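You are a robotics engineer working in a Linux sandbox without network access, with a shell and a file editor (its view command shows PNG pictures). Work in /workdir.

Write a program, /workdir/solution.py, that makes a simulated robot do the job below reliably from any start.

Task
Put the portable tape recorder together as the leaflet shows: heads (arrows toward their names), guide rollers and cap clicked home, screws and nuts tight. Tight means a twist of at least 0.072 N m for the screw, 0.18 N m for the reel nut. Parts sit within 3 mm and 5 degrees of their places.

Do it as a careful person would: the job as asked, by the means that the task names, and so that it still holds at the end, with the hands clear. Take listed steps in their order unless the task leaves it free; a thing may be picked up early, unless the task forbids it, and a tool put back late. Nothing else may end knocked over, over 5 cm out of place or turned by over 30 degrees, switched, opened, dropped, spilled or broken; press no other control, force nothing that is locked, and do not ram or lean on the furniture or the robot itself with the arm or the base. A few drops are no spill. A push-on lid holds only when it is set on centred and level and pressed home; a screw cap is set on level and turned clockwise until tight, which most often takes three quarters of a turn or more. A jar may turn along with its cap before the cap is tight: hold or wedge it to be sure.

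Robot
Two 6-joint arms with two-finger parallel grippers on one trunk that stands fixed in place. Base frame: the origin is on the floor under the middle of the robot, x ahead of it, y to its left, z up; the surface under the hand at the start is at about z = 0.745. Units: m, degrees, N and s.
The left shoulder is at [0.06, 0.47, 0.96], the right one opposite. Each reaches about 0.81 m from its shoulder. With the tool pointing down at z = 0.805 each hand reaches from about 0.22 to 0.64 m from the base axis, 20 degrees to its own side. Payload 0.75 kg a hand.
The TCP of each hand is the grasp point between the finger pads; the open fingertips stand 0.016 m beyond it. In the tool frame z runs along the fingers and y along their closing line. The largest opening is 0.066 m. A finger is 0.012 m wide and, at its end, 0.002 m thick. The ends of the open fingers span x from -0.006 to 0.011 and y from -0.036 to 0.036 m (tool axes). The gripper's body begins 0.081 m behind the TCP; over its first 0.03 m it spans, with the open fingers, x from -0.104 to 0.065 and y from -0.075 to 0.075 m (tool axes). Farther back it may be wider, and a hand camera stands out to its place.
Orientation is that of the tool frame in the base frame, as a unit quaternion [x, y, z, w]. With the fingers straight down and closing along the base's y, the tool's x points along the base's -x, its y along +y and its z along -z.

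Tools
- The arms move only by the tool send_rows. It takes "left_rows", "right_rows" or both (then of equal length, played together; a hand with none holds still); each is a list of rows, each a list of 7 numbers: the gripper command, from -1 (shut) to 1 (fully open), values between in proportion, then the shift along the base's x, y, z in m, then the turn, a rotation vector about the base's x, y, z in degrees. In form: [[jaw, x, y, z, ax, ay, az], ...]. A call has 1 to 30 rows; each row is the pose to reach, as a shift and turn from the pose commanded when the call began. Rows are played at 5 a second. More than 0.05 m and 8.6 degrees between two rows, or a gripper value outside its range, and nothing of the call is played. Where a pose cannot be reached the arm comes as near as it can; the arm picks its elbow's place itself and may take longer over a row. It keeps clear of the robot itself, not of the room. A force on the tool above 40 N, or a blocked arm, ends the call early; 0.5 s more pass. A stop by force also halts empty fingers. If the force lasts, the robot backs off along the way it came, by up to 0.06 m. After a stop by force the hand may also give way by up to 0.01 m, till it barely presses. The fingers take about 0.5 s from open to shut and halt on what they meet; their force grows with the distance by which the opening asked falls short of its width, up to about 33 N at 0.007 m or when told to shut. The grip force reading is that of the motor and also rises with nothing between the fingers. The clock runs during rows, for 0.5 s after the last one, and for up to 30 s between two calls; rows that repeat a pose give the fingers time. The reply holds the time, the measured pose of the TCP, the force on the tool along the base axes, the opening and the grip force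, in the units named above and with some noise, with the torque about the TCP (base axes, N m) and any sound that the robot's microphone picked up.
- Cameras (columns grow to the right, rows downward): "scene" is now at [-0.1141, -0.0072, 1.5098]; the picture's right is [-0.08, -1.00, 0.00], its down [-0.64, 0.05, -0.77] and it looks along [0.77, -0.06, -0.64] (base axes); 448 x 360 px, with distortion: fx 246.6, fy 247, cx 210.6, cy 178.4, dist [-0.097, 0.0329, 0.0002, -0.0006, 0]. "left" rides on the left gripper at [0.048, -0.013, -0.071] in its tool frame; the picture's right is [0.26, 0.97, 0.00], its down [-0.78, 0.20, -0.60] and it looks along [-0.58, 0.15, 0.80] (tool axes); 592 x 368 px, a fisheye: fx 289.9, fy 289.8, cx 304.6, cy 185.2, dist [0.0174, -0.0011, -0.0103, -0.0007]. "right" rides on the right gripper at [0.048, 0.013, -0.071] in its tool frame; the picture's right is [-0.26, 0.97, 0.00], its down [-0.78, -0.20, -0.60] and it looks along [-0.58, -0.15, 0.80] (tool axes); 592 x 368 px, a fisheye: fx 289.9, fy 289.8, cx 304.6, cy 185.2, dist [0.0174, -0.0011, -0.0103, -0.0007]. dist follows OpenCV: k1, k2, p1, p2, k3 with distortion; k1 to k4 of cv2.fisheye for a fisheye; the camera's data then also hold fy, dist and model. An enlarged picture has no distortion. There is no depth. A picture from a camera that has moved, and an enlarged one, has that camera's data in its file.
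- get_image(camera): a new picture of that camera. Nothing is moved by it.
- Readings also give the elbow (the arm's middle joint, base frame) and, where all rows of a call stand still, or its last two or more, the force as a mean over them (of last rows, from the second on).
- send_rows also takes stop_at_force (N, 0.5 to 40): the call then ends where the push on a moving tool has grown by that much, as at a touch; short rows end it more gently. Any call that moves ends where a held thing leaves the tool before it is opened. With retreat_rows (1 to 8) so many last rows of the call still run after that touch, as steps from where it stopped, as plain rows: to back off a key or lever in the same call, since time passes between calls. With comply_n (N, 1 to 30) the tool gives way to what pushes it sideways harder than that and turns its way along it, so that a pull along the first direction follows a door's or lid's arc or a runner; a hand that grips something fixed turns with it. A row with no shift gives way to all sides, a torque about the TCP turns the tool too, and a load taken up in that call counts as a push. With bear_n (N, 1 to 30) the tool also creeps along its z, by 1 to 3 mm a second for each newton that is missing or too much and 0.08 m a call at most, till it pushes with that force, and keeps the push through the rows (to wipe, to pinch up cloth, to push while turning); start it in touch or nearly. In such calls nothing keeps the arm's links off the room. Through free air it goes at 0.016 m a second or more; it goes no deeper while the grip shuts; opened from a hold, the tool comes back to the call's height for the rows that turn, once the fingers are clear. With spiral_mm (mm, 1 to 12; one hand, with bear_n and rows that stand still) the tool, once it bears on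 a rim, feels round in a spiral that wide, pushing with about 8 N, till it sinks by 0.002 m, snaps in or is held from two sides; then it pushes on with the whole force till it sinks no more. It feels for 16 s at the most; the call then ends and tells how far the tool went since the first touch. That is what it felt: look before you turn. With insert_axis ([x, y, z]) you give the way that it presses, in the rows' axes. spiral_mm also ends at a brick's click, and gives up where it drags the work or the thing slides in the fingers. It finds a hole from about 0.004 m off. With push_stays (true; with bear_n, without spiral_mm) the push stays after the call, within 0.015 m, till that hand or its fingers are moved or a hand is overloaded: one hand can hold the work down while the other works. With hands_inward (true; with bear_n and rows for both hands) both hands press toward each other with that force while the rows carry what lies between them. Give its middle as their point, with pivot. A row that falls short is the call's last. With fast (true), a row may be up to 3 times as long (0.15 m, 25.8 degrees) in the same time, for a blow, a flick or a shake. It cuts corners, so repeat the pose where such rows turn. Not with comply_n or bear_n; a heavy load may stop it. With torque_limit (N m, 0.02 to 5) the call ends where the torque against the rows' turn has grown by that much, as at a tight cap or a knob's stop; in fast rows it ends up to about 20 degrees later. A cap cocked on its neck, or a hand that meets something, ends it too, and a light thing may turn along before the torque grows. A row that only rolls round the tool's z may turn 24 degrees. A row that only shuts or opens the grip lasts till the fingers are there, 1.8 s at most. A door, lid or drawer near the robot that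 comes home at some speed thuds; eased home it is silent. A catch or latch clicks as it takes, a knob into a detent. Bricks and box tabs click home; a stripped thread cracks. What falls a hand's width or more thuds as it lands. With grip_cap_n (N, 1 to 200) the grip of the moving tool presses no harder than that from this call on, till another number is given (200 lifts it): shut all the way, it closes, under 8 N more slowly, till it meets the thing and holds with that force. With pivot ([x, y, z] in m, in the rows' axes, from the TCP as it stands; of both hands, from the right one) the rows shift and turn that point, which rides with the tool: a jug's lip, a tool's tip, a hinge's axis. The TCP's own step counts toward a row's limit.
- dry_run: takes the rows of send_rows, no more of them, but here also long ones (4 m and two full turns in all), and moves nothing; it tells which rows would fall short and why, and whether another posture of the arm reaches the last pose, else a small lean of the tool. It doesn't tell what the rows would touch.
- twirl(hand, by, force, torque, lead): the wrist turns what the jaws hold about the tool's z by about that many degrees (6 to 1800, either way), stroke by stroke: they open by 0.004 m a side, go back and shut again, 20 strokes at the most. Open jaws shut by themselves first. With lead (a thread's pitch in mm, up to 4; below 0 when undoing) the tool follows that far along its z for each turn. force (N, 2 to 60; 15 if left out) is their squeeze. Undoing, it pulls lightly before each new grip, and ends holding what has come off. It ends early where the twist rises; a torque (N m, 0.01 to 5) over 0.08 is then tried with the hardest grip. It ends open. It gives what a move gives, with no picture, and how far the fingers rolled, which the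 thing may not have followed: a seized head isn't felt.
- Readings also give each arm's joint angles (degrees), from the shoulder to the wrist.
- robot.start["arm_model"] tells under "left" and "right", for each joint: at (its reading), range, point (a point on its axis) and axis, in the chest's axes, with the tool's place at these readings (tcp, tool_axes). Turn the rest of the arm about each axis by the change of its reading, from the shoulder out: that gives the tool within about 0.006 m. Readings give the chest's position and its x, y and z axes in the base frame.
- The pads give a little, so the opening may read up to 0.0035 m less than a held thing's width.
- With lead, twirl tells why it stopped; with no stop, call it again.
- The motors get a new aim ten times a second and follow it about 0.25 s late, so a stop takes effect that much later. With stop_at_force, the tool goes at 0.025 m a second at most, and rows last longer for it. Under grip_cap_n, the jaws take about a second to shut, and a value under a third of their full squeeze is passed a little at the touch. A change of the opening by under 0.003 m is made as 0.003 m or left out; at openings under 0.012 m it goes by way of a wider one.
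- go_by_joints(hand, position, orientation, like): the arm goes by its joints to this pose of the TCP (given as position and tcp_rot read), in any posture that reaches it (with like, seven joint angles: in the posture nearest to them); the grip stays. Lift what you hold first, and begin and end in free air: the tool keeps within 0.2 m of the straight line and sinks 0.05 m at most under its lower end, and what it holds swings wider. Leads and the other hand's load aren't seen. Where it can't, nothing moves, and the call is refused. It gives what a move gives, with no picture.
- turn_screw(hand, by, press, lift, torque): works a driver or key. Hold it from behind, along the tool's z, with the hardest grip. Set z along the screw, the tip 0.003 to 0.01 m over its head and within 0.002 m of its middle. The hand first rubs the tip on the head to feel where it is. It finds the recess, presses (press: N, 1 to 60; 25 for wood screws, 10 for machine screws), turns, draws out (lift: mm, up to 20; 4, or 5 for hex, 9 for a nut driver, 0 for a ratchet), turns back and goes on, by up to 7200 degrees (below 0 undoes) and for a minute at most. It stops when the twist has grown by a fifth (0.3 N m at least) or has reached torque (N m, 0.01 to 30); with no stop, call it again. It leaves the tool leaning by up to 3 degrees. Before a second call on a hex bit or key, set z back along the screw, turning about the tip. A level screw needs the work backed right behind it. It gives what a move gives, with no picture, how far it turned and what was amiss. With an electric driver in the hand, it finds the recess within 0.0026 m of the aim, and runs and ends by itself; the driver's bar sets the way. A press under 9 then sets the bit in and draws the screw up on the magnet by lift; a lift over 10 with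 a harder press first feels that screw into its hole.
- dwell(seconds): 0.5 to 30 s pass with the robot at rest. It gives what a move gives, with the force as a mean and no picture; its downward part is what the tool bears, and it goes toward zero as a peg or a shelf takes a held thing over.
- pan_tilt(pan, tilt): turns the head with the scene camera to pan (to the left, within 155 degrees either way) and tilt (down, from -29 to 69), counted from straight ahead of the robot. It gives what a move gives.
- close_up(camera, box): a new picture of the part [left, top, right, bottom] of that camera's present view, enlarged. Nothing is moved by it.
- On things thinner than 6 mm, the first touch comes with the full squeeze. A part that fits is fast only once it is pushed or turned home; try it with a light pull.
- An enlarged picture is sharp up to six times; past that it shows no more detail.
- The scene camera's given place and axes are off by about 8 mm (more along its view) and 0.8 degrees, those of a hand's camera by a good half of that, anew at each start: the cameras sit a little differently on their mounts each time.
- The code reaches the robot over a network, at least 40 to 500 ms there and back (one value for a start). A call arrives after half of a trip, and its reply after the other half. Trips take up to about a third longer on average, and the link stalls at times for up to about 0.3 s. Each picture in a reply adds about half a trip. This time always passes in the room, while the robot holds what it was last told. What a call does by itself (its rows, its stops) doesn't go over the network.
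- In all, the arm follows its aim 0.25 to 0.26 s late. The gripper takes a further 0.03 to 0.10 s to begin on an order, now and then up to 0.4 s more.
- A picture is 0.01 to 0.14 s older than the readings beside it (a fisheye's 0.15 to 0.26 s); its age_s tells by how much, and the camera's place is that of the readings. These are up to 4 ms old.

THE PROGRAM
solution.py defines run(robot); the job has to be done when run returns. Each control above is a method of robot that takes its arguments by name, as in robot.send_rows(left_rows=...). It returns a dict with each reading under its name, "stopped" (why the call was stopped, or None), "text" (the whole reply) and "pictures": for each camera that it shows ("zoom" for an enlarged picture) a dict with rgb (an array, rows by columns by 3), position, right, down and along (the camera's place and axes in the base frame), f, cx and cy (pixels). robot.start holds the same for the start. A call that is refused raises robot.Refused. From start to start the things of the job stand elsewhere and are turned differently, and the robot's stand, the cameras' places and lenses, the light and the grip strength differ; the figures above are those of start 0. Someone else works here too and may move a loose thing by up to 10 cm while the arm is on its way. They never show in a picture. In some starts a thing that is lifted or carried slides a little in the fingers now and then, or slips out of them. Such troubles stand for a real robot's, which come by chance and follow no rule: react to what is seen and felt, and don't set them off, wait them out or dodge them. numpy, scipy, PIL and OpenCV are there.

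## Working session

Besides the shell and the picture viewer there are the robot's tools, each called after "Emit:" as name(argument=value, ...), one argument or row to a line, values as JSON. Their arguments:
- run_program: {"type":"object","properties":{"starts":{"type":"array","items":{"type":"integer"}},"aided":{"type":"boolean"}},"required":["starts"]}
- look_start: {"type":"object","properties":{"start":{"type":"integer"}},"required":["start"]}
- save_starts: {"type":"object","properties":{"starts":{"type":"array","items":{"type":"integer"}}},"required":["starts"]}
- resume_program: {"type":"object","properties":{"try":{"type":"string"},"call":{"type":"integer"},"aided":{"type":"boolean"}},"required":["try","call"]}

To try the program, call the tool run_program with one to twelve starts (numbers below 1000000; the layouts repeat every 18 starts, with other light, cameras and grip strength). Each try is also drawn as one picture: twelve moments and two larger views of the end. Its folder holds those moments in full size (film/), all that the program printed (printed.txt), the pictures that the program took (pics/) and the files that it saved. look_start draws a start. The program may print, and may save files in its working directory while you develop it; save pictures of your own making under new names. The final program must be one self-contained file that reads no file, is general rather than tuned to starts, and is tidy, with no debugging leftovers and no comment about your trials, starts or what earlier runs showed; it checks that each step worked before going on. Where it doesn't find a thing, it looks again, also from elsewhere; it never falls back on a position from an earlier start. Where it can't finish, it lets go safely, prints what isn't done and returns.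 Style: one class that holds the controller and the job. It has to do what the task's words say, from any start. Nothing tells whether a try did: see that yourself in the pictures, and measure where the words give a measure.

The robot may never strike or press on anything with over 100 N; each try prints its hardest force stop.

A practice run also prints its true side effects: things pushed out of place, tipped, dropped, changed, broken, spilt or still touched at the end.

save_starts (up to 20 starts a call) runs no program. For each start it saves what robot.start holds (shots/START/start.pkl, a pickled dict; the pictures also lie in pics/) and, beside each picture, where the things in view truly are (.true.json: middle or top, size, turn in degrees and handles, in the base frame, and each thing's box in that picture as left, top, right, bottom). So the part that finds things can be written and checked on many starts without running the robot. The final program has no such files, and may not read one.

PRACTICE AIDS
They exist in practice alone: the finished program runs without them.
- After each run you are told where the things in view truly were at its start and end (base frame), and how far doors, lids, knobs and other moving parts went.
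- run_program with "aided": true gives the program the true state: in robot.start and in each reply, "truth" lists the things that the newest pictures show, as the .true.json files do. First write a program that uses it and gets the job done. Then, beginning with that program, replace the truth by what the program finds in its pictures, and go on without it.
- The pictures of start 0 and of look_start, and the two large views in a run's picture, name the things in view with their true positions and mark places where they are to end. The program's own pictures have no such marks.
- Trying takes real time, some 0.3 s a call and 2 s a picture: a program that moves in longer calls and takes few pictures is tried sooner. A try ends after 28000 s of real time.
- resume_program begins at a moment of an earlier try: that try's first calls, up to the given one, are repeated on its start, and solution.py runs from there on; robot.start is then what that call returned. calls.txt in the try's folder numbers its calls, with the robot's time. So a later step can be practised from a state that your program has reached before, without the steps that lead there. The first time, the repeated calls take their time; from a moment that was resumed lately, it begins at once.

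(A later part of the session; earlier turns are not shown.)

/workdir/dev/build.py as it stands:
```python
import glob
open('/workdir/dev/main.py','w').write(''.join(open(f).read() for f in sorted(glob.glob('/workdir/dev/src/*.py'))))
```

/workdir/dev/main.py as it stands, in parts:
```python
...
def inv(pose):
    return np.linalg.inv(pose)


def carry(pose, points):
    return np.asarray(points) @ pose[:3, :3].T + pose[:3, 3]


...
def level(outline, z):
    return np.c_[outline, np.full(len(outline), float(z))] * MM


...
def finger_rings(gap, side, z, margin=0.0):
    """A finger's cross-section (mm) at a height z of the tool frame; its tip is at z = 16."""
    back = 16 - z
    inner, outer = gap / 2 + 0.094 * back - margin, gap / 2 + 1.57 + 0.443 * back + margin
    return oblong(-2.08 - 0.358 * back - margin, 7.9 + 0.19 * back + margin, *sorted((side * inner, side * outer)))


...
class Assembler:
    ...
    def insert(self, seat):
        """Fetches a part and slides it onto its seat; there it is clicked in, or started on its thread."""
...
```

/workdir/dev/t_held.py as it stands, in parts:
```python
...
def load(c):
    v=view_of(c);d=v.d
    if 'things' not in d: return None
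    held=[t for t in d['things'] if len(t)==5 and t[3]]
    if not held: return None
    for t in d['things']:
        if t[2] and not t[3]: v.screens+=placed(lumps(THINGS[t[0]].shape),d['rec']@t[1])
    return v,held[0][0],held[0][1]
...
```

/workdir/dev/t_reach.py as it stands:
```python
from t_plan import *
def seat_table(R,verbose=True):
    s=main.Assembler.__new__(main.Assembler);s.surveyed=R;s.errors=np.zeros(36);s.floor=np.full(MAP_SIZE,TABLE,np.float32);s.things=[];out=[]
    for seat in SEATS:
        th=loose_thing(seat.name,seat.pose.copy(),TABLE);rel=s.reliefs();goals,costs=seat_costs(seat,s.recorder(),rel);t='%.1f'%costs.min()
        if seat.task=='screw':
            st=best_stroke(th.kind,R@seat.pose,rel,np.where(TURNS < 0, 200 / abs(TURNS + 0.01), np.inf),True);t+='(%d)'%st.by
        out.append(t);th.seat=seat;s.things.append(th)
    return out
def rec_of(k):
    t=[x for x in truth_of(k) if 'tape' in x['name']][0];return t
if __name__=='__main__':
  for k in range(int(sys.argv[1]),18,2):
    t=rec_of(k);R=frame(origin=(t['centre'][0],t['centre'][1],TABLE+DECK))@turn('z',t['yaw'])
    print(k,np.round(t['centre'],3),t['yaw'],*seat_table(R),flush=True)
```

```bash
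cd /workdir/runs; grep -v '##' 028_start58/log.txt | awk '$1>=340' | cut -c1-220 | head -120
```

```text
   343 TOW None left [-83.6  11.6  -0.6] of [-102.   -0.   -0.] [ 20. -13.  -0.] 7.6 right [-67.6   5.    1.4] of [-65.  -4.   0.] [12. 11. -1.] 7.6
   347   grip 24 -> 23.5 0.1
   350   grip 24 -> 23.5 0.1
   361 overview [1925  697] -> v022
   361   spot 0.12 [532.7 -37.2 825. ] 81.63
   361   things 0.74 block:1.51 emeel:1.41 emeel:1.37 reble:1.47 scver:1.22 hever:1.22 reble:1.13 guler:1.29 piler:1.32 renut:1.36 renut:1.31 rocap:1.38 screw:1.32 screw:1.32 plead:1.36 eread:1.24 reead:1.18 caeve:1.14
   361   things 0.81 guler:0.85
   361 SURVEY 19 rec [533.7 -55.2 813.5] 80.48 err [ 0.7 -0.  -0.  -3.2 -2.2  1.6] [-1.  -0.2  0.2  0.3  0.3  2.6] [-22.    3.8  -0.8  -0.1  -0.   -1.2] cpu 95.96 MB 341
   361 ===== erase head 0 insert
   361 state at call 212
   361 TAKE erase head left lean -130 cost 13.38 rise 0.0 last False end [418.  296.  763.4] 30 180 tilts 40 50 cpu 100.24
   401 look left -> v023
   401   rest erase head True 0.77 0.67 moved [ 2.  -0.7 -0.2] at [458.  144.8 753.6] tilt 89.99
   404   settle 1 calls, miss [ 0.5 -0.5  1.4] of 1.5 Fz 2.1
   405 look left -> v024
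   410   settle 5 calls, miss [-0.4 -0.4 -0.3] of 0.6 Fz 1.5
   415   settle 4 calls, miss [ 0.  -0.3 -0.1] of 0.6 Fz 1.3
   415   second 0.55 [ 0.6 -0.2 -0.3  0.5 -0.1 -0. ]
   416   grip 0 -> 16.5 32.9
   429 look left -> v025
   429   held 0.64 grip at [ 2.7 -0.1 13. ] slid [-0.04 -0.1  -0.6 ] [-1.1 -0.5 -0.7] gap 16.5
   431   settle 1 calls, miss [0.  1.8 1.6] of 2 Fz 2.7
   433   grip 27 -> 26.5 0.0
   435 TAKE erase head left lean 135 cost 9.16 rise 0.0 last False end [354.    5.4 754. ] -90 90 tilts 45 45 cpu 103.7
   443 look left -> v026
   443   rest erase head True 0.69 0.71 moved [ 0.5 -2.9 -0.2] at [418.5 293.1 757.8] tilt 179.91
   447   settle 2 calls, miss [-0.3  0.1  0.8] of 1.5 Fz 1.8
   448 look left -> v027
   454   settle 5 calls, miss [ 0.1  0.4 -1. ] of 0.6 Fz 0.3
   456   settle 2 calls, miss [-0.3  0.2 -0.8] of 0.6 Fz 2.4
   456   second 0.66 [-0.6 -0.3 -0.  -0.2  0.5 -0.4]
   457   grip 0 -> 16.7 32.6
   465 look left -> v028
   465   held 0.76 grip at [ 2.7  0.3 14.7] slid [-0.3  0.3  1.3] [-0.8 -0.7  0.1] gap 16.7
   468   settle 2 calls, miss [0.5 0.2 0.1] of 2 Fz 2.2
   470   grip 27 -> 26.7 0.0
   472 TAKE erase head right lean -50 cost 4.67 rise 1.28 last True end [ 584.3 -116.4  821.6] 70 0 tilts 40 50 cpu 106.9
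   488 look right -> v029
   488   rest erase head True 0.76 0.8 moved [3.9 4.3 0. ] at [357.9   4.3 754. ] tilt 89.98
   491   settle 1 calls, miss [ 0.7 -0.1  2.1] of 1.5 Fz 2.9
   492 look right -> v030
   494   settle 2 calls, miss [0.1 0.5 0.6] of 0.6 Fz 1.7
   496   settle 2 calls, miss [ 0.  -0.5  1. ] of 0.6 Fz 3.0
   496   second 0.89 [ 0.1 -0.2  0.2 -0.9 -0.3  0.1]
   498   grip 0 -> 16.5 33.6
   510 look right -> v031
   510   held 0.90 grip at [ 4.6  0.  16. ] slid [-0.65  0.04  0.85] [0.2 0.3 0. ] gap 16.5
   510   rec True 0.86 284 [ 0.  -2.3  1.  -0.2 -0.3 -0.2]
   512   settle 2 calls, miss [0.8 0.1 0.3] of 1 Fz 1.4
   513 look right -> v032
   513   held 0.88 grip at [ 4.6  0.  16. ] slid [-0.04  0.   -0.08] [ 0.1 -0.1 -0.1] gap 16.5
   513   rec True 0.86 299 [-0.2  0.1 -0.1 -0.  -0.   0. ]
   517   settle 3 calls, miss [-0.2 -0.2  1.1] of 0.5 Fz 1.1
   521     creep False 4 -0.2 -0.2 4.6 | [ 0.4 -1.  11.1] 0.5 F [2. 1. 6.]
   525     creep False 4 1.0 0.1 4.5 | [ 0.2 -0.9 11.1] 0.6 F [2. 3. 8.]
   526     slide 3 push 0 [ 0.1 -1.1  9.1] 0.2 F [-3. -4.  4.]
   527     slide 3 push 0 [ 0.1 -1.1  9. ] 0.1 F [-2. -5.  6.]
   532     slide 17 push 3 [-0.  -1.   8.9] 0.2 F [-0. -1.  7.]
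   533     slide 3 push 0 [ 0.2 -1.2  8.9] 0.1 F [-7. -6.  8.]
   537     slide 17 push 3 [-0.  -0.7  9.1] 0.2 F [ 7.  3. -1.]
   538     slide 3 push 0 [ 0.1 -1.1  8.9] 0.2 F [-2. -4.  7.]
   543     slide 17 push 3 [ 0.1 -0.8  8.8] 0.2 F [ 8.  3. -1.]
   544     slide 3 push 0 [ 0.3 -1.2  8.7] 0.3 F [-6. -5.  9.]
   545 look right -> v033
   545   held 0.90 grip at [ 4.6  0.  15.9] slid [ 0.02 -0.02 -0.05] [ 0.4 -0.4 -0.2] gap 16.7
   545   rec True 0.81 297 [ 0.2 -0.1 -0.1 -0.   0.  -0. ]
   557   settle 12 calls, miss [ 0.8 -0.4  2.3] of 0.7 Fz 5.3
   559     press 3 push 10 [-0.4 -1.   7.5] 0.3 F [ 6.  1. 14.]
   560     press 3 push 14 [-0.6 -0.9  6.9] 0.1 F [ 8.  2. 20.]
   562     press 3 push 18 [-0.5 -0.9  6.7] 0.2 F [10.  3. 22.]
   563     press 3 push 22 [-0.6 -1.1  6.3] 0.3 F [ 7.  2. 24.]
   564     press 3 push 26 [-0.7 -1.3  5.9] 0.2 F [11.  4. 29.]
   566     press 2 push 0 [-0.6 -0.7  6.2] 0.3 F [-0. -4.  6.]
   567 look right -> v034
   567   held 0.92 grip at [ 4.7 -0.  15.8] slid [ 0.1  -0.03 -0.08] [ 1.   0.5 -0.1] gap 16.7
   567   rec True 0.82 294 [ 0.  -0.1  0.  -0.  -0.  -0. ]
   571 look right -> v035
   571   held 0.93 grip at [ 4.7 -0.1 16. ] slid [ 0.04 -0.07  0.2 ] [ 0.6  1.2 -0.1] gap 16.7
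   571   rec True 0.87 273 [-0.3  1.   0.2  0.1  0.  -0.2]
   574   settle 2 calls, miss [0.7 0.1 0.2] of 1 Fz 2.0
   574 look right -> v036
   574   held 0.90 grip at [ 4.8 -0.1 16. ] slid [ 0.04 -0.02 -0.03] [ 0.2  0.2 -0. ] gap 16.7
   574   rec True 0.88 288 [-0.5  0.2  0.  -0.  -0.1 -0.1]
   581   settle 6 calls, miss [0.1 0.3 0.7] of 0.5 Fz 2.4
   583     creep True 2 0.1 0.3 4.2 | [ 0.2 -0.  11.8] 0.3 F [-2.  0.  7.]
   583     creep True 0 0.1 0.2 5.3 | [ 0.2 -0.  11.8] 0.3 F [-2.  0.  7.]
   584     slide 3 push 0 [ 0.3 -0.6 11.4] 0.3 F [3. 1. 5.]
   588     slide 17 push 3 [-1.7  0.4 12.6] 0.2 F [-2.  1. 10.]
   590     slide 3 push 0 [-0.5 -0.7 11.5] 0.4 F [-2. -2.  5.]
   594     slide 17 push 3 [-0.8  1.6 12.5] 0.1 F [ 5.  2. -2.]
   596     slide 3 push 0 [ 0.6  1.8 12.2] 0.5 F [-4. -1.  5.]
   600     slide 17 push 3 [ 0.1  5.6 12.8] 0.3 F [ 4.  2. -1.]
   601     slide 3 push 0 [ 1.9  2.6 12. ] 0.7 F [-4. -3.  5.]
   605 look right -> v037
   605   held 0.93 grip at [ 4.8 -0.1 16.1] slid [-0.   -0.03  0.04] [ 0.  -0.1 -0. ] gap 16.7
   605   rec True 0.87 280 [ 0.3 -0.2  0.1 -0.1 -0.1 -0.1]
   608   settle 3 calls, miss [ 0.1  0.3 -1.2] of 1 Fz 0.5
   609 look right -> v038
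   609   held 0.91 grip at [ 4.8 -0.1 16. ] slid [ 0.    0.01 -0.08] [-0.  -0.1 -0.1] gap 16.7
   609   rec True 0.84 290 [-0.3  0.2  0.1  0.  -0.  -0. ]
   621   settle 11 calls, miss [0.  0.  0.5] of 0.5 Fz 1.4
   621 ENOUGH
   621 END 0 done; mishaps 0 cpu 111.88 MB 341
```

```bash
cd /workdir/runs/028_start58; ls | head -80; grep '##' log.txt | awk '$1>=500' | cut -c1-260 | head -30; python3 -c "
import cv2,numpy as np
ims=[cv2.resize(cv2.imread(f'v0{n}_right.jpg'),(640,640)) for n in (32,33,34,37)]
cv2.imwrite('/tmp/m.png',np.vstack([np.hstack(ims[:2]),np.hstack(ims[2:])]))"
```

```text
calls.pkl
calls.txt
film
film.png
log.txt
pics
printed.txt
solution.py
state0038.pkl
state0212.pkl
v001.pkl
v001_floor.png
v001_head.jpg
v002.pkl
v002_left.jpg
v003.pkl
v003_left.jpg
v004.pkl
v004_left.jpg
v005.pkl
v005_right.jpg
v006.pkl
v006_right.jpg
v007.pkl
v007_right.jpg
v008.pkl
v008_right.jpg
v009.pkl
v009_right.jpg
v010.pkl
v010_right.jpg
v011.pkl
v011_left.jpg
v012.pkl
v012_left.jpg
v013.pkl
v013_left.jpg
v014.pkl
v014_right.jpg
v015.pkl
v015_right.jpg
v016.pkl
v016_right.jpg
v017.pkl
v017_left.jpg
v018.pkl
v018_right.jpg
v019.pkl
v019_floor.png
v019_head.jpg
v020.pkl
v020_left.jpg
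v021.pkl
v021_right.jpg
v022.pkl
v022_floor.png
v022_head.jpg
v023.pkl
v023_left.jpg
v024.pkl
v024_left.jpg
v025.pkl
v025_left.jpg
v026.pkl
v026_left.jpg
v027.pkl
v027_left.jpg
v028.pkl
v028_left.jpg
v029.pkl
v029_right.jpg
v030.pkl
v030_right.jpg
v031.pkl
v031_right.jpg
v032.pkl
v032_right.jpg
v033.pkl
v033_right.jpg
v034.pkl
```

View /tmp/m.png

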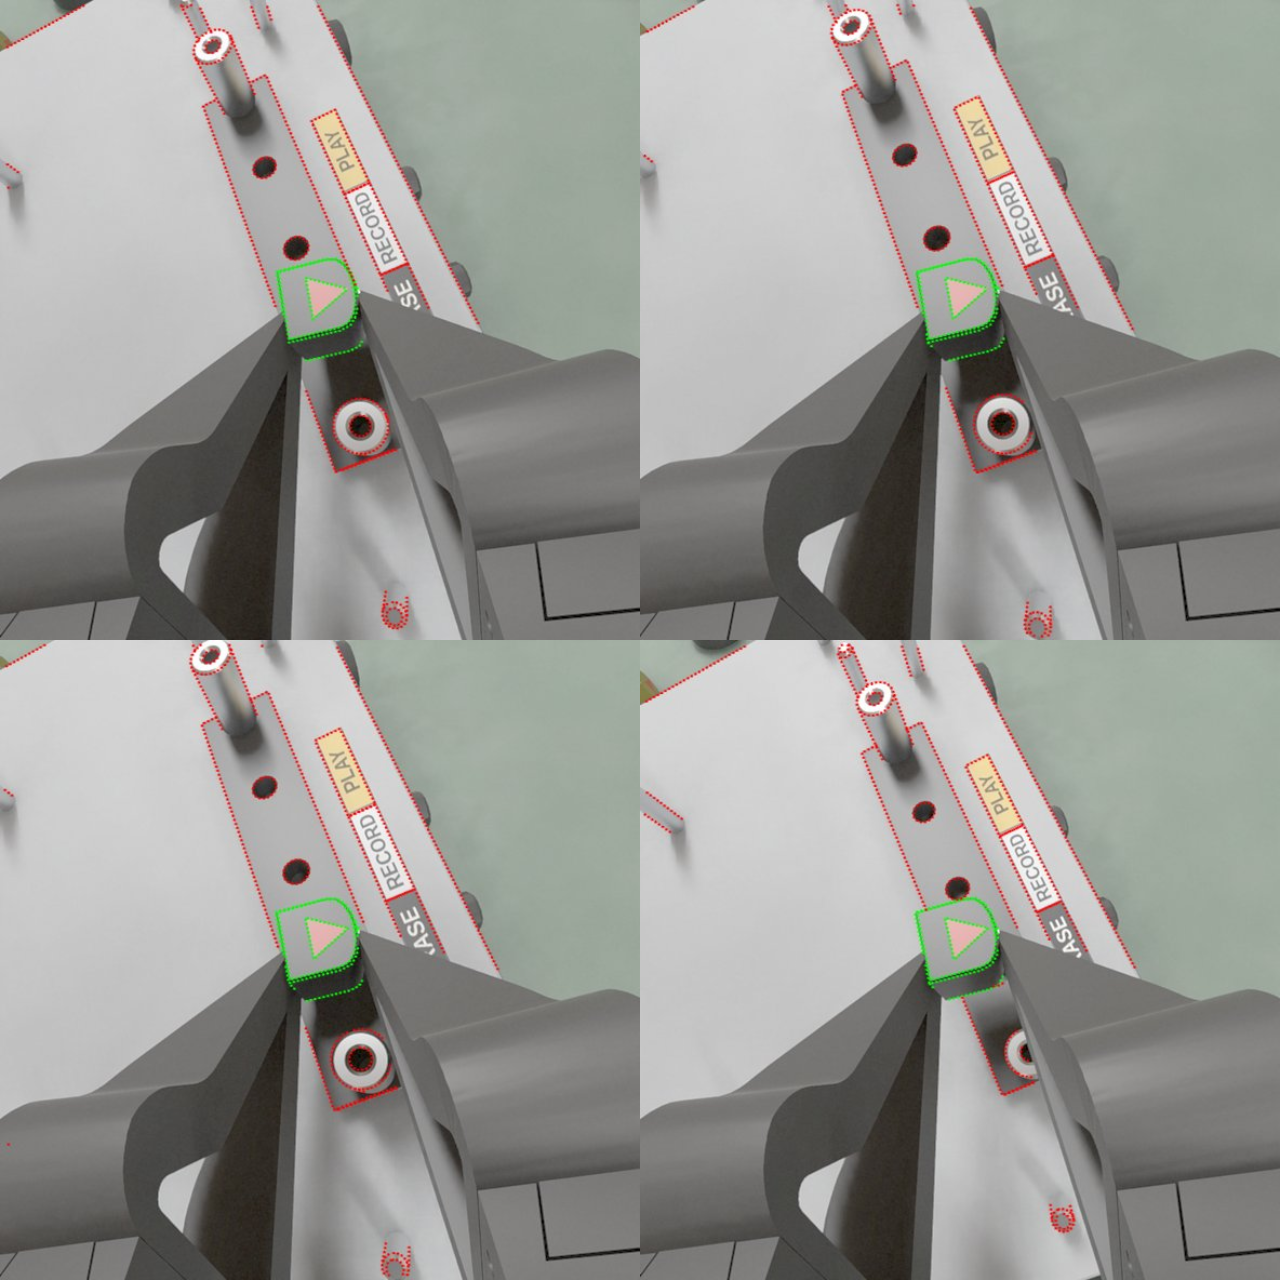

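```bash
cd /workdir/dev; cat dbg.py | head -50; cat > /tmp/t1.py <<'E'
import sys;sys.path.insert(0,'/workdir/dev')
from dbg import *
for n in ('v033','v034','v032'):
    d=pickle.load(open(f'/workdir/runs/028_start58/{n}.pkl','rb'))
    T=inv(d['rec'])@d['tool']
    pts=np.vstack([level(np.vstack([np.linspace(a,b,30) for a,b in zip(r,np.roll(r,-1,0))]),z) for side in(-1,1) for z in range(-56,17) for r in [finger_rings(d['gap'],side,z)]])
    P=carry(T,pts)*1e3
    dist=np.maximum(np.hypot(P[:,0]+82,P[:,1]+60)-6.5,P[:,2]-30.7)
    print(n,dist.min().round(2),P[dist.argmin()].round(1),(pts[dist.argmin()]*1e3).round(1))
s=pickle.load(open('/workdir/shots/0/start.pkl','rb'))
for j in s['arm_model']['left']['joints'] if 'joints' in s['arm_model']['left'] else s['arm_model']['left']: print(j)
E
python3 /tmp/t1.py
```

```text
import sys,pickle,time,glob,json; sys.path.insert(0,'/workdir/dev')
from main import *
import main
np.set_printoptions(precision=2,suppress=True,linewidth=200)
def sheet(ims,cols,name='/workdir/dev/m.png',size=None):
    if size: ims=[cv2.resize(i,size,interpolation=cv2.INTER_AREA) for i in ims]
    h=max(i.shape[0] for i in ims);w=max(i.shape[1] for i in ims);M=np.zeros((h*((len(ims)+cols-1)//cols),w*cols,3),np.uint8)
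    for k,i in enumerate(ims): M[h*(k//cols):,w*(k%cols):][:i.shape[0],:i.shape[1]]=i
    cv2.imwrite(name,M[...,::-1])
def draw(view,shape,pose,im=None,col=(255,0,0),r=12):
    im=(np.sqrt(view.rgb/255)*255).astype(np.uint8) if im is None else im
    p,_=outline(view,shape,pose,4,2000)
    for u in pixels(view,carry(pose,p)): cv2.circle(im,tuple(np.round(u*16).astype(int).tolist()),r,col,-1,cv2.LINE_AA,4)
    return im
def truth_of(s):
    th={}
    for f in glob.glob(f'/workdir/shots/{s%18}/pics/*.true.json'):
        d=json.load(open(f));d=d if isinstance(d,list) else d.get('things',d)
        for t in d: th[(t['name'],tuple(t['centre']))]=t
    return list(th.values())
def view_of(path):
    d=pickle.load(open('/workdir/runs/'+path+'.pkl','rb'))
    if 'jpg' in d: d['rgb']=np.ascontiguousarray(cv2.imdecode(d['jpg'],1)[...,::-1])
    v=make_view(d,d['pose'],placed(fingers_shape(d['gap'],75,1),d['tool']) if 'tool' in d else ());v.d=d;return v
def mmdeg(s): return (np.array(s)*[1e3,1e3,1e3,57.3,57.3,57.3]).round(1)
v033 0.04 [-82.3 -66.5  29.4] [-11.   10.7  -9. ]
v034 -0.03 [-82.2 -66.5  26.3] [-10.7  10.6  -8. ]
v032 2.8 [-77.1 -67.9  33.4] [-8.9 10.  -3. ]
at
range
point
axis
slides
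tcp
tool_axes
```

```bash
cd /workdir/runs; grep -v '##' 028_start109/log.txt | awk '$1>=240' | grep -v 'look\|rec True' | cut -c1-200 | head -150
```

```text
   242     creep False 4 0.1 -0.2 3.0 | [-0.7  0.1 11.5] 0.7 F [-1.  0. -1.]
   244     creep True 2 -0.9 0.1 -0.7 | [ 0.1  1.3 12.6] 0.2 F [ 2. -4. -1.]
   246     slide 3 push 0 [ 2.1  1.8 12.5] 0.8 F [ 1. -1.  8.]
   250     slide 17 push 3 [-0.9 -2.3  5.4] 0.6 F [ 5. -8. -0.]
   253     swing 8 push 4 [-1.1 -2.1  5.1] 0.3 F [-2.  1.  5.]
   255   grip 18 -> 17.7 0.0
   258   MEASURE screw True 0.56 [-0.1  0.1  3.5] yaw 0.23 tilt 0.97 truth [(np.float64(4.5), -163.0, 0)]
   258 ===== screw 5 finish
   258 state at call 143
   258 STROKE right -120 cost 2.45 tilt 34.98
   273   MEASURE screw True 0.66 [-0.1 -0.2  4.3] yaw -0.12 tilt 0.55 truth [(np.float64(4.5), -163.0, 0)]
   280   settle 6 calls, miss [ 0.2  0.1 -0.1] of 0.8 Fz -2.0
   288   settle 8 calls, miss [0.4 0.5 1. ] of 0.7 Fz -1.5
   290   grip 0 -> 7.8 33.0
   294     wind 0.109 0.067 lag [ 0.3  0.4 -1.4  0.2  0.9  0.2] gap 7.8 h 3.99 F [-3. -5.  5.]
   299     creep True 2 -1.1 -1.6 -1.3 | [-4.5 -0.  23.4] 144.8 F [-7. -4.  1.]
   304     wind 0.063 -0.014 lag [ 0.3 -0.1 -1.6 -0.1  0.6  0.3] gap 7.8 h 3.72 F [-5. -7.  2.]
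   309     creep True 2 0.4 -0.6 2.3 | [-5.1 -1.6 22.5] 144.9 F [-7. -5.  1.]
   314     wind 0.128 0.055 lag [ 0.4 -0.2 -1.2 -0.2  0.6  0.3] gap 7.8 h 3.46 F [-4. -7.  1.]
   318     creep True 1 -0.3 0.3 3.6 | [-5.  -1.2 23.1] 145.0 F [-6. -4.  1.]
   323     wind 0.105 0.052 lag [ 0.3 -0.1 -1.4  0.1  0.7  0. ] gap 7.8 h 3.19 F [-3. -6.  3.]
   327   MEASURE screw True 0.76 [-0.1 -0.2  3.1] yaw 0.28 tilt 1.08 truth [(np.float64(3.5), 84.0, 0)]
   329     creep True 1 2.1 -0.4 3.7 | [-3.8 -1.1 23.4] 144.7 F [-8. -5.  1.]
   333     wind 0.094 0.011 lag [ 0.4  0.1 -1.7  0.   0.9  0.2] gap 7.8 h 2.81 F [-4. -7.  2.]
   338     creep True 1 -1.4 0.0 2.2 | [-4.9 -1.8 23. ] 145.2 F [-7. -5.  0.]
   342     wind 0.093 0.045 lag [ 0.4 -0.1 -1.3 -0.2  0.6  0.5] gap 7.8 h 2.55 F [-5. -6.  2.]
   348     creep True 2 -0.2 0.9 2.9 | [-5. -0. 23.] 145.2 F [2. 2. 2.]
   352     wind 0.083 0.002 lag [ 0.4 -0.1 -1.4 -0.1  0.8  0.4] gap 7.8 h 2.28 F [-4. -6.  1.]
   357     creep True 1 -0.1 -1.9 3.1 | [-4.3 -0.9 22.7] 144.6 F [-6. -3.  1.]
   361     wind 0.100 0.041 lag [ 0.36 -0.33 -0.89 -0.07 -0.19  0.46] gap 7.8 h 2.01 F [-7. -9.  4.]
   366   MEASURE screw True 0.75 [-0.1 -0.   2.1] yaw 0.67 tilt 0.96 truth [(np.float64(2.5), -33.0, 0)]
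   367     creep True 1 -0.3 1.5 2.8 | [-5.1 -0.5 22.2] 145.3 F [-9. -5.  1.]
   372     wind 0.168 0.085 lag [ 0.27 -0.53 -0.58 -0.36 -0.1   0.7 ] gap 7.8 h 1.81 F [-5. -8.  1.]
   378     creep False 3 0.8 -1.5 4.0 | [-4.6 -0.4 22.1] 144.5 F [-4. -3.  1.]
   383     wind 0.090 0.073 lag [ 0.4 -0.1 -1.3 -0.   0.3  0.3] gap 7.8 h 1.54 F [-4. -8.  3.]
   389     creep True 2 -0.7 1.0 2.3 | [-5.6 -0.9 22.1] 144.9 F [-4. -2.  2.]
   393     wind 0.140 0.078 lag [ 0.32 -0.28 -0.82  0.07  0.15  0.46] gap 7.8 h 1.28 F [-5. -7.  2.]
   398     creep True 1 0.3 -0.7 3.7 | [-4.1 -0.3 21.9] 144.8 F [-8. -4.  2.]
   402     wind 0.096 0.027 lag [ 0.3  0.  -1.2 -0.2  0.2  0.5] gap 7.8 h 1.01 F [-4. -6.  2.]
   407   MEASURE screw True 0.78 [-0.1 -0.1  1.1] yaw -0.41 tilt 1.13 truth [(np.float64(1.5), -110.0, 0)]
   410     creep False 3 0.4 0.2 2.3 | [-5.1  0.  22.1] 144.9 F [-1.  1.  2.]
   415     wind 0.123 0.076 lag [ 0.4 -0.1 -1.1 -0.1  0.4  0.4] gap 7.8 h 0.87 F [-5. -7.  4.]
   422     creep False 3 0.2 -0.0 2.9 | [-5.1  0.7 21.9] 144.4 F [6. 2. 7.]
   426     wind 0.085 0.041 lag [ 0.4  0.1 -1.5  0.1  0.7  0.3] gap 7.8 h 0.61 F [-5. -7.  2.]
   433     creep False 3 -0.2 0.3 3.0 | [-5.2 -0.9 22.3] 144.8 F [-2. -2.  2.]
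   437     wind 0.089 0.036 lag [ 0.4  0.1 -1.5  0.   0.7  0.4] gap 7.8 h 0.34 F [-4. -6.  2.]
   444     creep False 3 -1.0 0.3 2.9 | [-5.7  0.7 22. ] 144.7 F [1. 2. 4.]
   448     wind 0.119 0.106 lag [ 0.3  0.3 -2.   0.2  1.1  0.2] gap 7.8 h 0.07 F [-4. -6.  3.]
   452   MEASURE screw True 0.72 [ 0.1 -0.   0.2] yaw 0.01 tilt 0.16 truth [(np.float64(0.5), 122.0, 0)]
   456     creep False 3 0.3 -0.3 3.3 | [-5.3 -0.7 22.4] 144.7 F [-5. -4.  3.]
   461     wind 0.061 -0.018 lag [ 0.4  0.  -1.4  0.   0.6  0.5] gap 7.8 h 0.0 F [-4. -7.  3.]
   467     creep False 3 -0.2 -0.9 2.8 | [-5.3  1.  22.2] 144.4 F [2. 2. 4.]
   472     wind 0.077 0.030 lag [ 0.4 -0.  -1.3 -0.1  0.3  0.5] gap 7.8 h 0.0 F [-6. -8.  3.]
   478     creep False 3 0.5 0.5 1.7 | [-5.6  0.4 22. ] 145.0 F [2. 1. 5.]
   482     wind 0.140 0.115 lag [ 0.55 -0.17 -0.97  0.22  0.75  0.48] gap 6.5 h 0.0 F [-0. -3.  1.]
   489     creep False 3 -0.1 -0.2 4.0 | [-4.8  0.2 22.2] 144.8 F [-3. -3.  3.]
   494   !! stopped in row 15 (right hand): the held thing left the tool; the commanded pose is now the measured one ['follow', 'g', 'tighten', 'advance', 'g']
   494     wind -0.053 -0.059 lag [ 0.  -1.2 -0.9 -0.3 -0.2  0.1] gap 0.0 h 0.0 F [-3. -3. -1.]
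   499   MEASURE screw True 0.88 [-0.  -0.  -0.6] yaw 0.05 tilt 0.78 truth [(np.float64(-0.5), -172.0, 0)]
   503     creep False 3 0.4 -0.7 1.7 | [-5.7  0.2 22.3] 144.5 F [0. 1. 2.]
   508   !! stopped in row 12 (right hand): the held thing left the tool; the commanded pose is now the measured one ['follow', 'g', 'tighten', 'advance', 'g']
   508     wind 0.029 0.076 lag [ 0.1 -1.4 -0.8  0.1 -0.2  0.2] gap 0.0 h -0.58 F [0. 0. 1.]
   514     creep False 3 -0.2 0.4 4.0 | [-5.8  0.8 22. ] 144.7 F [3. 2. 6.]
   519   !! stopped in row 13 (right hand): the held thing left the tool; the commanded pose is now the measured one ['follow', 'g', 'tighten', 'advance', 'g']
   519     wind -0.001 -0.029 lag [-0.  -1.2 -0.9 -0.1 -0.1  0.3] gap 0.0 h -0.58 F [-3. -3. -0.]
   526     creep False 3 -1.2 -0.0 2.8 | [-5.5 -0.8 22.3] 144.8 F [-8. -4.  3.]
   531   !! stopped in row 12 (right hand): the held thing left the tool; the commanded pose is now the measured one ['follow', 'g', 'tighten', 'advance', 'g']
   531     wind 0.045 0.040 lag [-0.1 -1.1 -1.2  0.1  0.  -0. ] gap 0.0 h -0.58 F [-3. -3. -1.]
   537     creep False 3 0.3 -1.6 1.8 | [-4.6  0.3 22.4] 144.3 F [-1. -1.  2.]
   542     wind 0.131 0.132 lag [ 0.61 -0.02 -0.99  0.19  0.5   0.8 ] gap 6.5 h -0.58 F [-3. -7.  4.]
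   546   MEASURE screw True 0.87 [-0.  -0.  -0.6] yaw 0.33 tilt 0.86 truth [(np.float64(-0.5), -174.0, 0)]
   550     creep False 3 -0.8 0.3 2.0 | [-5.2  0.7 22.1] 145.0 F [2. 2. 4.]
   555   !! stopped in row 12 (right hand): the held thing left the tool; the commanded pose is now the measured one ['follow', 'g', 'tighten', 'advance', 'g']
   555     wind 0.022 -0.031 lag [ 0.  -1.1 -1.2 -0.   0.1  0. ] gap 0.0 h -0.56 F [-2. -3. -1.]
   562     creep False 3 -0.2 0.3 3.3 | [-5.8  0.4 22.3] 144.9 F [-0. -1.  3.]
   567   !! stopped in row 12 (right hand): the held thing left the tool; the commanded pose is now the measured one ['follow', 'g', 'tighten', 'advance', 'g']
   567     wind -0.049 -0.054 lag [-0.1 -1.1 -1.4  0.   0.3 -0.1] gap 0.0 h -0.56 F [-2. -3. -1.]
   573     creep False 3 -0.1 0.2 2.4 | [-5.1 -0.  22.1] 145.0 F [-2. -2.  4.]
   578   !! stopped in row 13 (right hand): the held thing left the tool; the commanded pose is now the measured one ['follow', 'g', 'tighten', 'advance', 'g']
   578     wind -0.009 -0.042 lag [ 0.  -1.3 -1.  -0.1 -0.1  0.1] gap 0.0 h -0.56 F [-2. -2.  0.]
   585     creep False 3 0.6 -0.9 3.9 | [-4.9 -0.4 22.1] 144.9 F [-5. -4.  3.]
   590   !! stopped in row 13 (right hand): the held thing left the tool; the commanded pose is now the measured one ['follow', 'g', 'tighten', 'advance', 'g']
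   590     wind -0.025 0.002 lag [ 0.  -1.2 -0.8 -0.2 -0.4  0.1] gap 0.0 h -0.56 F [-2. -3. -0.]
   595   MEASURE screw True 0.85 [-0.   0.  -0.5] yaw 0.45 tilt 0.78 truth [(np.float64(-0.5), -175.0, 0)]
   599     creep False 3 -0.5 0.4 2.3 | [-5.7  0.7 22.3] 144.6 F [1. 1. 3.]
   604   !! stopped in row 13 (right hand): the held thing left the tool; the commanded pose is now the measured one ['follow', 'g', 'tighten', 'advance', 'g']
   604     wind -0.038 -0.002 lag [-0.  -1.3 -0.8 -0.1 -0.4 -0. ] gap 0.0 h -0.49 F [-2. -1. -0.]
   610     creep False 3 -0.2 -0.8 3.5 | [-5.1  0.5 22.1] 144.7 F [3. 1. 6.]
   616   !! stopped in row 13 (right hand): the held thing left the tool; the commanded pose is now the measured one ['follow', 'g', 'tighten', 'advance', 'g']
   616     wind -0.035 -0.004 lag [-0.  -1.1 -1.2 -0.   0.2  0. ] gap 0.0 h -0.49 F [-4. -3. -1.]
   620 ENOUGH
   620 END 1 done; mishaps 0 cpu 49.79 MB 311
```

```bash
cd /workdir/runs; python3 -c "
import pickle
s=pickle.load(open('/workdir/shots/0/start.pkl','rb'))
for h in('left','right'): print(s['arm_model'][h]['range'])
"; grep '##' 028_start78/log.txt | cut -c1-330 | sed -n '1,6p'; grep -v '##' 028_start78/log.txt | awk '$1>=230' | grep -v 'look\|rec True' | cut -c1-180 | head -50
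```

```text
[[-175.0, 175.0], [-104.0, 70.0], [0.0, 0.0], [2.0, 178.0], [-175.0, 175.0], [-105.0, 126.0], [-175.0, 175.0]]
[[-175.0, 175.0], [-104.0, 70.0], [0.0, 0.0], [2.0, 178.0], [-175.0, 175.0], [-105.0, 126.0], [-175.0, 175.0]]
   337   ## 219 ['left hand out of reach, approached as far as the arm can: row 6 (row 6: joint 6 at its end (1 is at the shoulder); short by 0.017 m and 9.0 degrees)']
   340   ## 221 ['left hand out of reach, approached as far as the arm can: row 2 (row 2: joint 6 at its end (1 is at the shoulder); short by 0.005 m and 14.0 degrees)']
   345   ## 226 ['left hand out of reach, approached as far as the arm can: row 7 (row 7: joint 6 at its end (1 is at the shoulder); short by 0.008 m and 9.0 degrees)']
   348   ## 228 ['left hand out of reach, approached as far as the arm can: row 2 (row 2: joint 6 at its end (1 is at the shoulder); short by 0.004 m and 13.0 degrees)']
   353   ## 233 ['left hand out of reach, approached as far as the arm can: row 7 (row 7: joint 6 at its end (1 is at the shoulder); short by 0.004 m and 8.0 degrees)']
   356   ## 235 ['left hand out of reach, approached as far as the arm can: row 2 (row 2: joint 6 at its end (1 is at the shoulder); short by 0.004 m and 13.0 degrees)']
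   232     creep False 4 -0.3 0.0 2.9 | [ 0.   0.  19.5] 0.2 F [-8.  7.  1.]
   234     slide 3 push 0 [-0.8  1.3 15.3] 0.2 F [-2.  2.  2.]
   235     slide 3 push 0 [-0.6  1.  12.6] 0.1 F [ 2. -2.  1.]
   236     slide 3 push 0 [-0.4  0.8 10.6] 0.1 F [ 1. -2.  1.]
   238     slide 3 push 0 [-0.7  1.1  9. ] 0.2 F [-1.  1.  2.]
   239     slide 3 push 0 [-1.1  0.2  2.3] 0.3 F [-5.  3.  1.]
   240     slide 3 push 0 [-0.8  1.3  0.8] 0.1 F [-2.  0.  4.]
   242   grip 17.5 -> 17.6 0.0
   245   MEASURE empty reel True 0.79 [0.1 0.8 0.9] yaw 89.79 tilt 0.46 truth [(np.float64(0.4), -30.0, 0)]
   245 ===== empty reel 13 finish
   245 state at call 153
   245 ===== reel nut 15 insert
   245 state at call 153
   245 TAKE reel nut left lean 50 cost 2.81 rise 0.0 last True end [643.   33.2 839.3] -12 0 tilts 50 50 cpu 46.92
   254   rest reel nut True 0.81 0.72 moved [ 0.83 -0.97  0.43] at [507.3 166.5 752.3] tilt 0.11
   258   settle 2 calls, miss [ 0.1 -0.7  1.3] of 1.5 Fz 1.6
   262   settle 3 calls, miss [ 0.3 -0.2  0.7] of 0.6 Fz 2.7
   264   settle 2 calls, miss [ 0.6  0.  -0.5] of 0.6 Fz 2.2
   264   second 0.62 [-1.7 -0.2  1.4  0.   1.5 -0. ]
   266   grip 0 -> 25.8 33.2
   274   held 0.76 grip at [ 3.  -0.1 10.2] slid [ 0.44 -0.1  -0.39] [ 0.1  0.2 -0.3] gap 25.8
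   276   settle 1 calls, miss [-1.  -0.2 -1. ] of 1 Fz 2.0
   277   held 0.73 grip at [ 3.  -0.1 10.2] slid [ 0.03  0.01 -0.04] [-0.2  0.1  0.2] gap 25.8
   290   settle 12 calls, miss [-0.2  0.6  0.1] of 0.5 Fz -2.9
   294     creep False 4 -0.2 0.6 3.6 | [-0.3  0.4 10.9] 0.1 F [-4.  4.  2.]
   297     creep False 4 0.4 0.3 2.2 | [ 0.4  0.8 10.9] 0.3 F [-2.  3.  6.]
   299     slide 3 push 0 [-0.7  2.4 11. ] 0.4 F [ 1. -2.  1.]
   303     slide 17 push 3 [ 0.2  1.2 10.8] 0.1 F [ 8. -8.  1.]
   304     slide 3 push 0 [ 1.3  2.  11.1] 0.7 F [ 0. -0.  2.]
   308     slide 17 push 3 [ 0. -2.  6.] 0.7 F [ 2. -6.  1.]
   311     swing 8 push 4 [-1.5 -1.1  6.3] 1.1 F [-8.  4.  6.]
   313   grip 35.5 -> 35.8 0.1
   315   MEASURE reel nut True 0.6 [-0.2 -0.5  5.8] yaw 0.06 tilt 1.74 truth []
   315 ===== reel nut 15 finish
   315 state at call 203
   315 STROKE left -50 cost 5.97 tilt 50.08
   324   MEASURE reel nut True 0.73 [ 0.1 -0.3  4.2] yaw 0.84 tilt 0.95 truth []
   327   settle 2 calls, miss [ 0.5  0.6 -0.6] of 0.8 Fz 1.2
   336   settle 9 calls, miss [-0.4  0.2 -0.5] of 0.7 Fz -2.1
   337   grip 0 -> 25.6 33.3
   340     wind -0.045 -0.062 lag [-0.1 -1.2 -1.5 -0.4  0.9  0.4] gap 25.4 h 4.05 F [1. 0. 0.]
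   345     creep False 3 -1.4 0.4 0.2 | [-2.5  3.5  9.9] 131.4 F [-8.  6.  1.]
   348     wind 0.024 0.025 lag [ 0.1 -1.7 -1.  -0.4  0.2  0.5] gap 25.6 h 3.91 F [ 5. -4. -7.]
   353     creep False 3 -1.4 0.5 -0.2 | [-1.3  2.9 14.3] 131.0 F [-8.  7.  1.]
   356     wind 0.063 -0.023 lag [ 0.2 -1.9 -0.7  0.4  0.1 -0.6] gap 25.6 h 3.77 F [ 3. -2. -6.]
   362     creep False 3 -0.8 -0.5 4.5 | [ 1.1  2.8 14.9] 130.4 F [-6.  6.  1.]
   365     wind 0.042 -0.025 lag [ 0.5 -2.  -0.5 -0.3 -0.1  0.3] gap 25.2 h 3.63 F [ 6. -5. -6.]
   368   MEASURE reel nut True 0.7 [-0.  -0.4  4. ] yaw 0.39 tilt 0.77 truth []
   372     creep False 3 1.2 3.9 4.1 | [-0.4  1.9 10.9] 130.9 F [-7.  6.  1.]
   375     wind -0.055 0.113 lag [ 0.6 -2.  -0.4 -0.7 -0.2  1. ] gap 25.2 h 3.84 F [ 2. -2. -3.]
```

```bash
cd /workdir/runs; for s in 028_start*; do echo "== $s $(grep -c wind $s/log.txt)"; grep 'STROKE\|MISHAP\|END\|=====' $s/log.txt | cut -c1-110 | tr '\n' ';' | sed 's/  */ /g'; echo; done
```

```text
== 028_start10 0
 88 ===== erase head 0 insert; 386 ===== erase head 0 insert; 537 ===== erase head 0 finish; 537 STROKE left 10 cost 0.04 tilt 4.97; 575 ===== record head 1 insert; 620 END 1 done; mishaps 0 cpu 119.0 MB 311;
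== 028_start104 28
 80 ===== reel table 12 insert; 80 ===== reel table 12 insert; 190 ===== reel table 12 finish; 190 ===== empty reel 14 insert; 292 ===== empty reel 14 finish; 292 ===== reel nut 16 insert; 365 ===== reel nut 16 finish; 365 STROKE right -50 cost 6.46 tilt 49.92; 620 END 2 done; mishaps 0 cpu 64.39 MB 311;
== 028_start109 30
 87 ===== head cover 3 insert; 87 ===== head cover 3 insert; 183 ===== head cover 3 finish; 183 ===== screw 5 insert; 258 ===== screw 5 finish; 258 STROKE right -120 cost 2.45 tilt 34.98; 620 END 1 done; mishaps 0 cpu 49.79 MB 311;
== 028_start117 23
 81 ===== head cover 3 insert; 81 ===== head cover 3 insert; 170 ===== head cover 3 finish; 170 ===== screw 5 insert; 226 ===== screw 5 finish; 226 STROKE right -130 cost 1.94 tilt 24.94; 486 END 2 done; mishaps 0 cpu 50.08 MB 290;
== 028_start22 0
 86 ===== erase head 0 insert; 393 ===== erase head 0 insert; 621 END 0 done; mishaps 0 cpu 97.53 MB 341;
== 028_start28 0
 74 ===== erase head 0 insert; 105 MISHAP erase head: the pinch roller is not where it was; 112 ===== erase head 0 insert; 346 ===== erase head 0 insert; 428 ===== erase head 0 finish; 428 STROKE left 10 cost 0.03 tilt 0.01; 450 ===== record head 1 insert; 553 ===== record head 1 finish; 553 ===== playback head 2 insert; 620 END 2 done; mishaps 1 cpu 159.48 MB 337;
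== 028_start35 24
 80 ===== reel table 12 insert; 80 ===== reel table 12 insert; 168 ===== reel table 12 finish; 168 ===== empty reel 14 insert; 213 ===== empty reel 14 finish; 213 ===== reel nut 16 insert; 266 ===== reel nut 16 finish; 266 STROKE right -100 cost 2.84 tilt 39.91; 506 END 3 done; mishaps 0 cpu 64.57 MB 312;
== 028_start40 0
 82 ===== erase head 0 insert; 155 MISHAP erase head: the erase head is not where it was; 163 ===== erase head 0 insert; 393 ===== erase head 0 insert; 608 ===== erase head 0 finish; 608 ===== record head 1 insert; 627 END 1 done; mishaps 1 cpu 108.67 MB 297;
== 028_start46 0
 76 ===== erase head 0 insert; 367 ===== erase head 0 insert; 615 ===== erase head 0 finish; 615 ===== record head 1 insert; 622 END 1 done; mishaps 0 cpu 116.35 MB 297;
== 028_start58 0
 80 ===== erase head 0 insert; 361 ===== erase head 0 insert; 621 END 0 done; mishaps 0 cpu 111.88 MB 341;
== 028_start72 23
 83 ===== reel table 11 insert; 83 ===== reel table 11 insert; 110 MISHAP reel table: the reel table is not where it was; 118 ===== reel table 11 insert; 152 MISHAP reel table: the reel table is not where it was; 160 ===== reel table 11 insert; 248 ===== reel table 11 finish; 248 ===== empty reel 13 insert; 262 MISHAP empty reel: the empty reel is not where it was; 270 ===== empty reel 13 insert; 357 ===== empty reel 13 finish; 357 ===== reel nut 15 insert; 422 ===== reel nut 15 finish; 422 STROKE right -60 cost 5.29 tilt 49.94; 620 END 2 done; mishaps 3 cpu 127.59 MB 344;
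== 028_start78 32
 84 ===== reel table 11 insert; 84 ===== reel table 11 insert; 182 ===== reel table 11 finish; 182 ===== empty reel 13 insert; 245 ===== empty reel 13 finish; 245 ===== reel nut 15 insert; 315 ===== reel nut 15 finish; 315 STROKE left -50 cost 5.97 tilt 50.08; 620 END 2 done; mishaps 0 cpu 61.71 MB 311;
```

```bash
cd /workdir/dev; cat > /tmp/t2.py <<'E'
import sys;sys.path.insert(0,'/workdir/dev')
from dbg import *
C=pickle.load(open('/workdir/runs/028_start78/calls.pkl','rb'))
for c in C:
    if 322<c['t']<357: print(round(c['t']),c['caller'][:3],c['n'],'aim',np.degrees(c['aim']).round(1),'q',np.degrees(c['q']).round(1))
E
python3 /tmp/t2.py; grep -n 'out of reach' /workdir/runs/028_start*/log.txt | sed 's/.*start\([0-9]*\).*(row [0-9]*: \([^;]*\);.*/\1 \2/' | sort | uniq -c
```

```text
323 ['follow', 'g', 'glide'] 16 aim [-44.4  58.4  41.5  39.4  40.2 129.2] q [-44.2  58.8  42.1  39.3  40.1 129.2]
324 ['look', 'g', 'inspect'] 1 aim [-44.4  58.4  41.5  39.4  40.2 129.2] q [-44.2  58.8  42.1  39.3  40.1 129.2]
326 ['follow', 'g', 'glide'] 2 aim [-43.8  60.3  39.4  39.7  40.9 129.2] q [-43.9  60.6  41.3  39.4  40.4 129.2]
327 ['nudge', 'creep', 'g'] 1 aim [-43.8  60.3  39.1  39.9  40.5 129.2] q [-43.9  60.8  40.6  39.6  40.4 129.3]
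328 ['follow', 'g', 'glide'] 2 aim [-43.9  60.8  39.8  40.6  40.  128.2] q [-43.9  61.2  40.7  40.7  39.5 128. ]
329 ['nudge', 'creep', 'g'] 1 aim [-43.9  60.9  40.2  40.   39.8 128.5] q [-43.9  61.9  40.7  39.6  40.1 128.6]
330 ['nudge', 'creep', 'g'] 1 aim [-43.9  59.8  40.2  40.4  39.6 128.6] q [-43.9  61.8  40.7  39.8  39.9 128.7]
331 ['nudge', 'creep', 'g'] 1 aim [-43.9  59.4  40.3  40.2  39.5 128.7] q [-43.9  61.6  41.   39.9  39.2 128.9]
332 ['nudge', 'creep', 'g'] 1 aim [-43.9  59.1  40.3  40.4  39.9 128.4] q [-43.9  61.5  41.   40.6  39.8 128.6]
333 ['nudge', 'creep', 'g'] 1 aim [-43.9  58.9  40.4  39.7  39.4 128.4] q [-43.9  61.5  41.   39.9  39.8 128.6]
334 ['nudge', 'creep', 'g'] 1 aim [-43.9  58.8  40.4  40.   39.2 128.4] q [-43.9  61.4  40.5  39.8  39.4 128.6]
334 ['nudge', 'creep', 'g'] 1 aim [-43.9  58.8  40.7  40.1  39.7 128.6] q [-43.9  61.1  41.4  39.7  39.1 128.6]
336 ['nudge', 'creep', 'g'] 1 aim [-43.8  58.8  40.9  40.3  39.4 128.7] q [-43.9  60.9  42.   40.7  38.7 128.1]
337 ['grip', 'g', 'clasp'] 0 aim [-43.8  58.8  40.9  40.3  39.4 128.7] q [-43.9  60.9  42.   40.6  38.8 128.3]
340 ['follow', 'g', 'tighten'] 8 aim [ -30.5   61.6   39.1  -38.1   41.1 -123.9] q [-38.   55.5  52.8   7.4  22.5 174.9]
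342 ['follow', 'g', 'glide'] 7 aim [-44.3  60.8  39.2  39.8  40.6 128.7] q [-38.   55.5  52.2   7.2  24.  175.1]
343 ['nudge', 'creep', 'g'] 1 aim [-38.1  54.5  50.2   7.1  25.  171.6] q [-38.   55.5  51.2   6.9  25.1 172.4]
344 ['nudge', 'creep', 'g'] 1 aim [-38.1  55.   50.    7.8  25.1 168.8] q [-38.   55.7  50.8   7.4  25.3 169.5]
345 ['nudge', 'creep', 'g'] 1 aim [-38.2  55.4  49.7   9.2  25.5 166.7] q [-38.   56.1  50.7   9.8  25.6 166.3]
348 ['follow', 'g', 'tighten'] 8 aim [ -30.3   60.7   39.4  -38.2   41.  -123.8] q [-37.9  55.5  52.2   6.5  23.5 175.9]
350 ['follow', 'g', 'glide'] 7 aim [-44.1  59.9  39.4  39.8  40.5 128.8] q [-37.9  55.5  52.2   6.8  24.1 175.8]
351 ['nudge', 'creep', 'g'] 1 aim [-37.8  54.1  50.5   6.5  24.8 172.3] q [-37.9  55.5  51.4   7.5  25.  171.5]
352 ['nudge', 'creep', 'g'] 1 aim [-38.   54.6  50.    7.3  25.  169.6] q [-37.9  55.5  51.1   8.   25.  169.2]
353 ['nudge', 'creep', 'g'] 1 aim [-38.2  55.1  49.7   8.5  25.4 167.4] q [-38.   55.6  51.1   9.3  25.2 166.8]
356 ['follow', 'g', 'tighten'] 8 aim [ -30.1   60.3   39.6  -38.3   40.8 -123.6] q [-37.9  55.   52.7   6.7  23.  175.8]
     13 10 joint 2 at its end (1 is at the shoulder)
     64 78 joint 6 at its end (1 is at the shoulder)
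```

```bash
cd /workdir/dev; cat t_reach2.py; cat t_tow.py | head -40; cat sub.py
```

```text
from t_reach import *
k=int(sys.argv[1]);t=rec_of(k);print(t)
R0=frame(origin=(t['centre'][0],t['centre'][1],TABLE+DECK))@turn('z',t['yaw'])@shift(0,5.5,0)
for dx,dy,da in eval(sys.argv[2]):
    R=shift(dx,dy)@R0@turn('z',da);print(k,(dx,dy,da),(R[:2,3]*1e3).round(),*seat_table(R),flush=True)
from t_plan import *
s=assembler('a04');print([(t.name,(t.pose[:3,3]*1e3).round(),round(yaw_of(t.pose))) for t in s.things if t.name in CLUTTER]);t0=time.process_time()
print(within_reach(s.recorder(),s.floor),time.process_time()-t0)
b=s.berth();print((b[:3,3]*1e3).round(),yaw_of(b),within_reach(b,s.floor),time.process_time()-t0)
def take(th,leg): print('take',th.name,leg.hand,leg.cost,(leg.end[:3,3]*1e3).round(),tilt_of(leg.end));s.th=th;return True
def put(h,p): s.th.pose=p
s.take=take;s.put_down=put;s.clear_way(b)
p=pin_grasps(s.recorder(),s.reliefs());print(p.cost,[((s.recorder()@g)[:3,3].round(3),180-tilt_of(g),g[2,0]) for g in p.grasps.values()],time.process_time()-t0)
s.surveyed=b
cv2.imwrite('/tmp/fl.png',np.uint8(np.dstack([(s.reliefs()[0]-TABLE).clip(0,.08)*3000,(s.reliefs()[0]>TABLE+MM)*128,s.bare*90]))[::-1,::-1])
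out=[]
for seat in SEATS:
    opts=[]
    for th in s.things:
        if th.name==seat.name and not th.seat:
            rel=s.reliefs(th);goals,costs=seat_costs(seat,s.recorder(),rel);opts.append((first_leg(th.kind,th.pose,s.recorder()@goals,costs,rel,s.bare),th))
    if not opts: out.append('MISSING');continue
    leg,th=min(opts,key=lambda o:o[0].cost);out.append('%.0f%s'%(leg.cost,'' if leg.last else '*'));th.seat=seat;th.pose=seat.pose.copy()
print(*out)
"""usage: from sub import sub; sub('e_robot', old, new)"""
import glob,os
def sub(name,old,new,count=1):
    p=glob.glob(f'/workdir/dev/src/{name}*.py')[0] if '/' not in name else name
    s=open(p).read();assert s.count(old)>=1,('missing',old[:70]);assert count!=1 or s.count(old)==1,('many',old[:70])
    open(p,'w').write(s.replace(old,new))
def cut(name,start,end,new):
    p=glob.glob(f'/workdir/dev/src/{name}*.py')[0] if '/' not in name else name
    s=open(p).read();a=s.index(start);b=s.index(end,a+1) if end else len(s);open(p,'w').write(s[:a]+new+s[b:])
def build(): os.system('python3 /workdir/dev/build.py')
```

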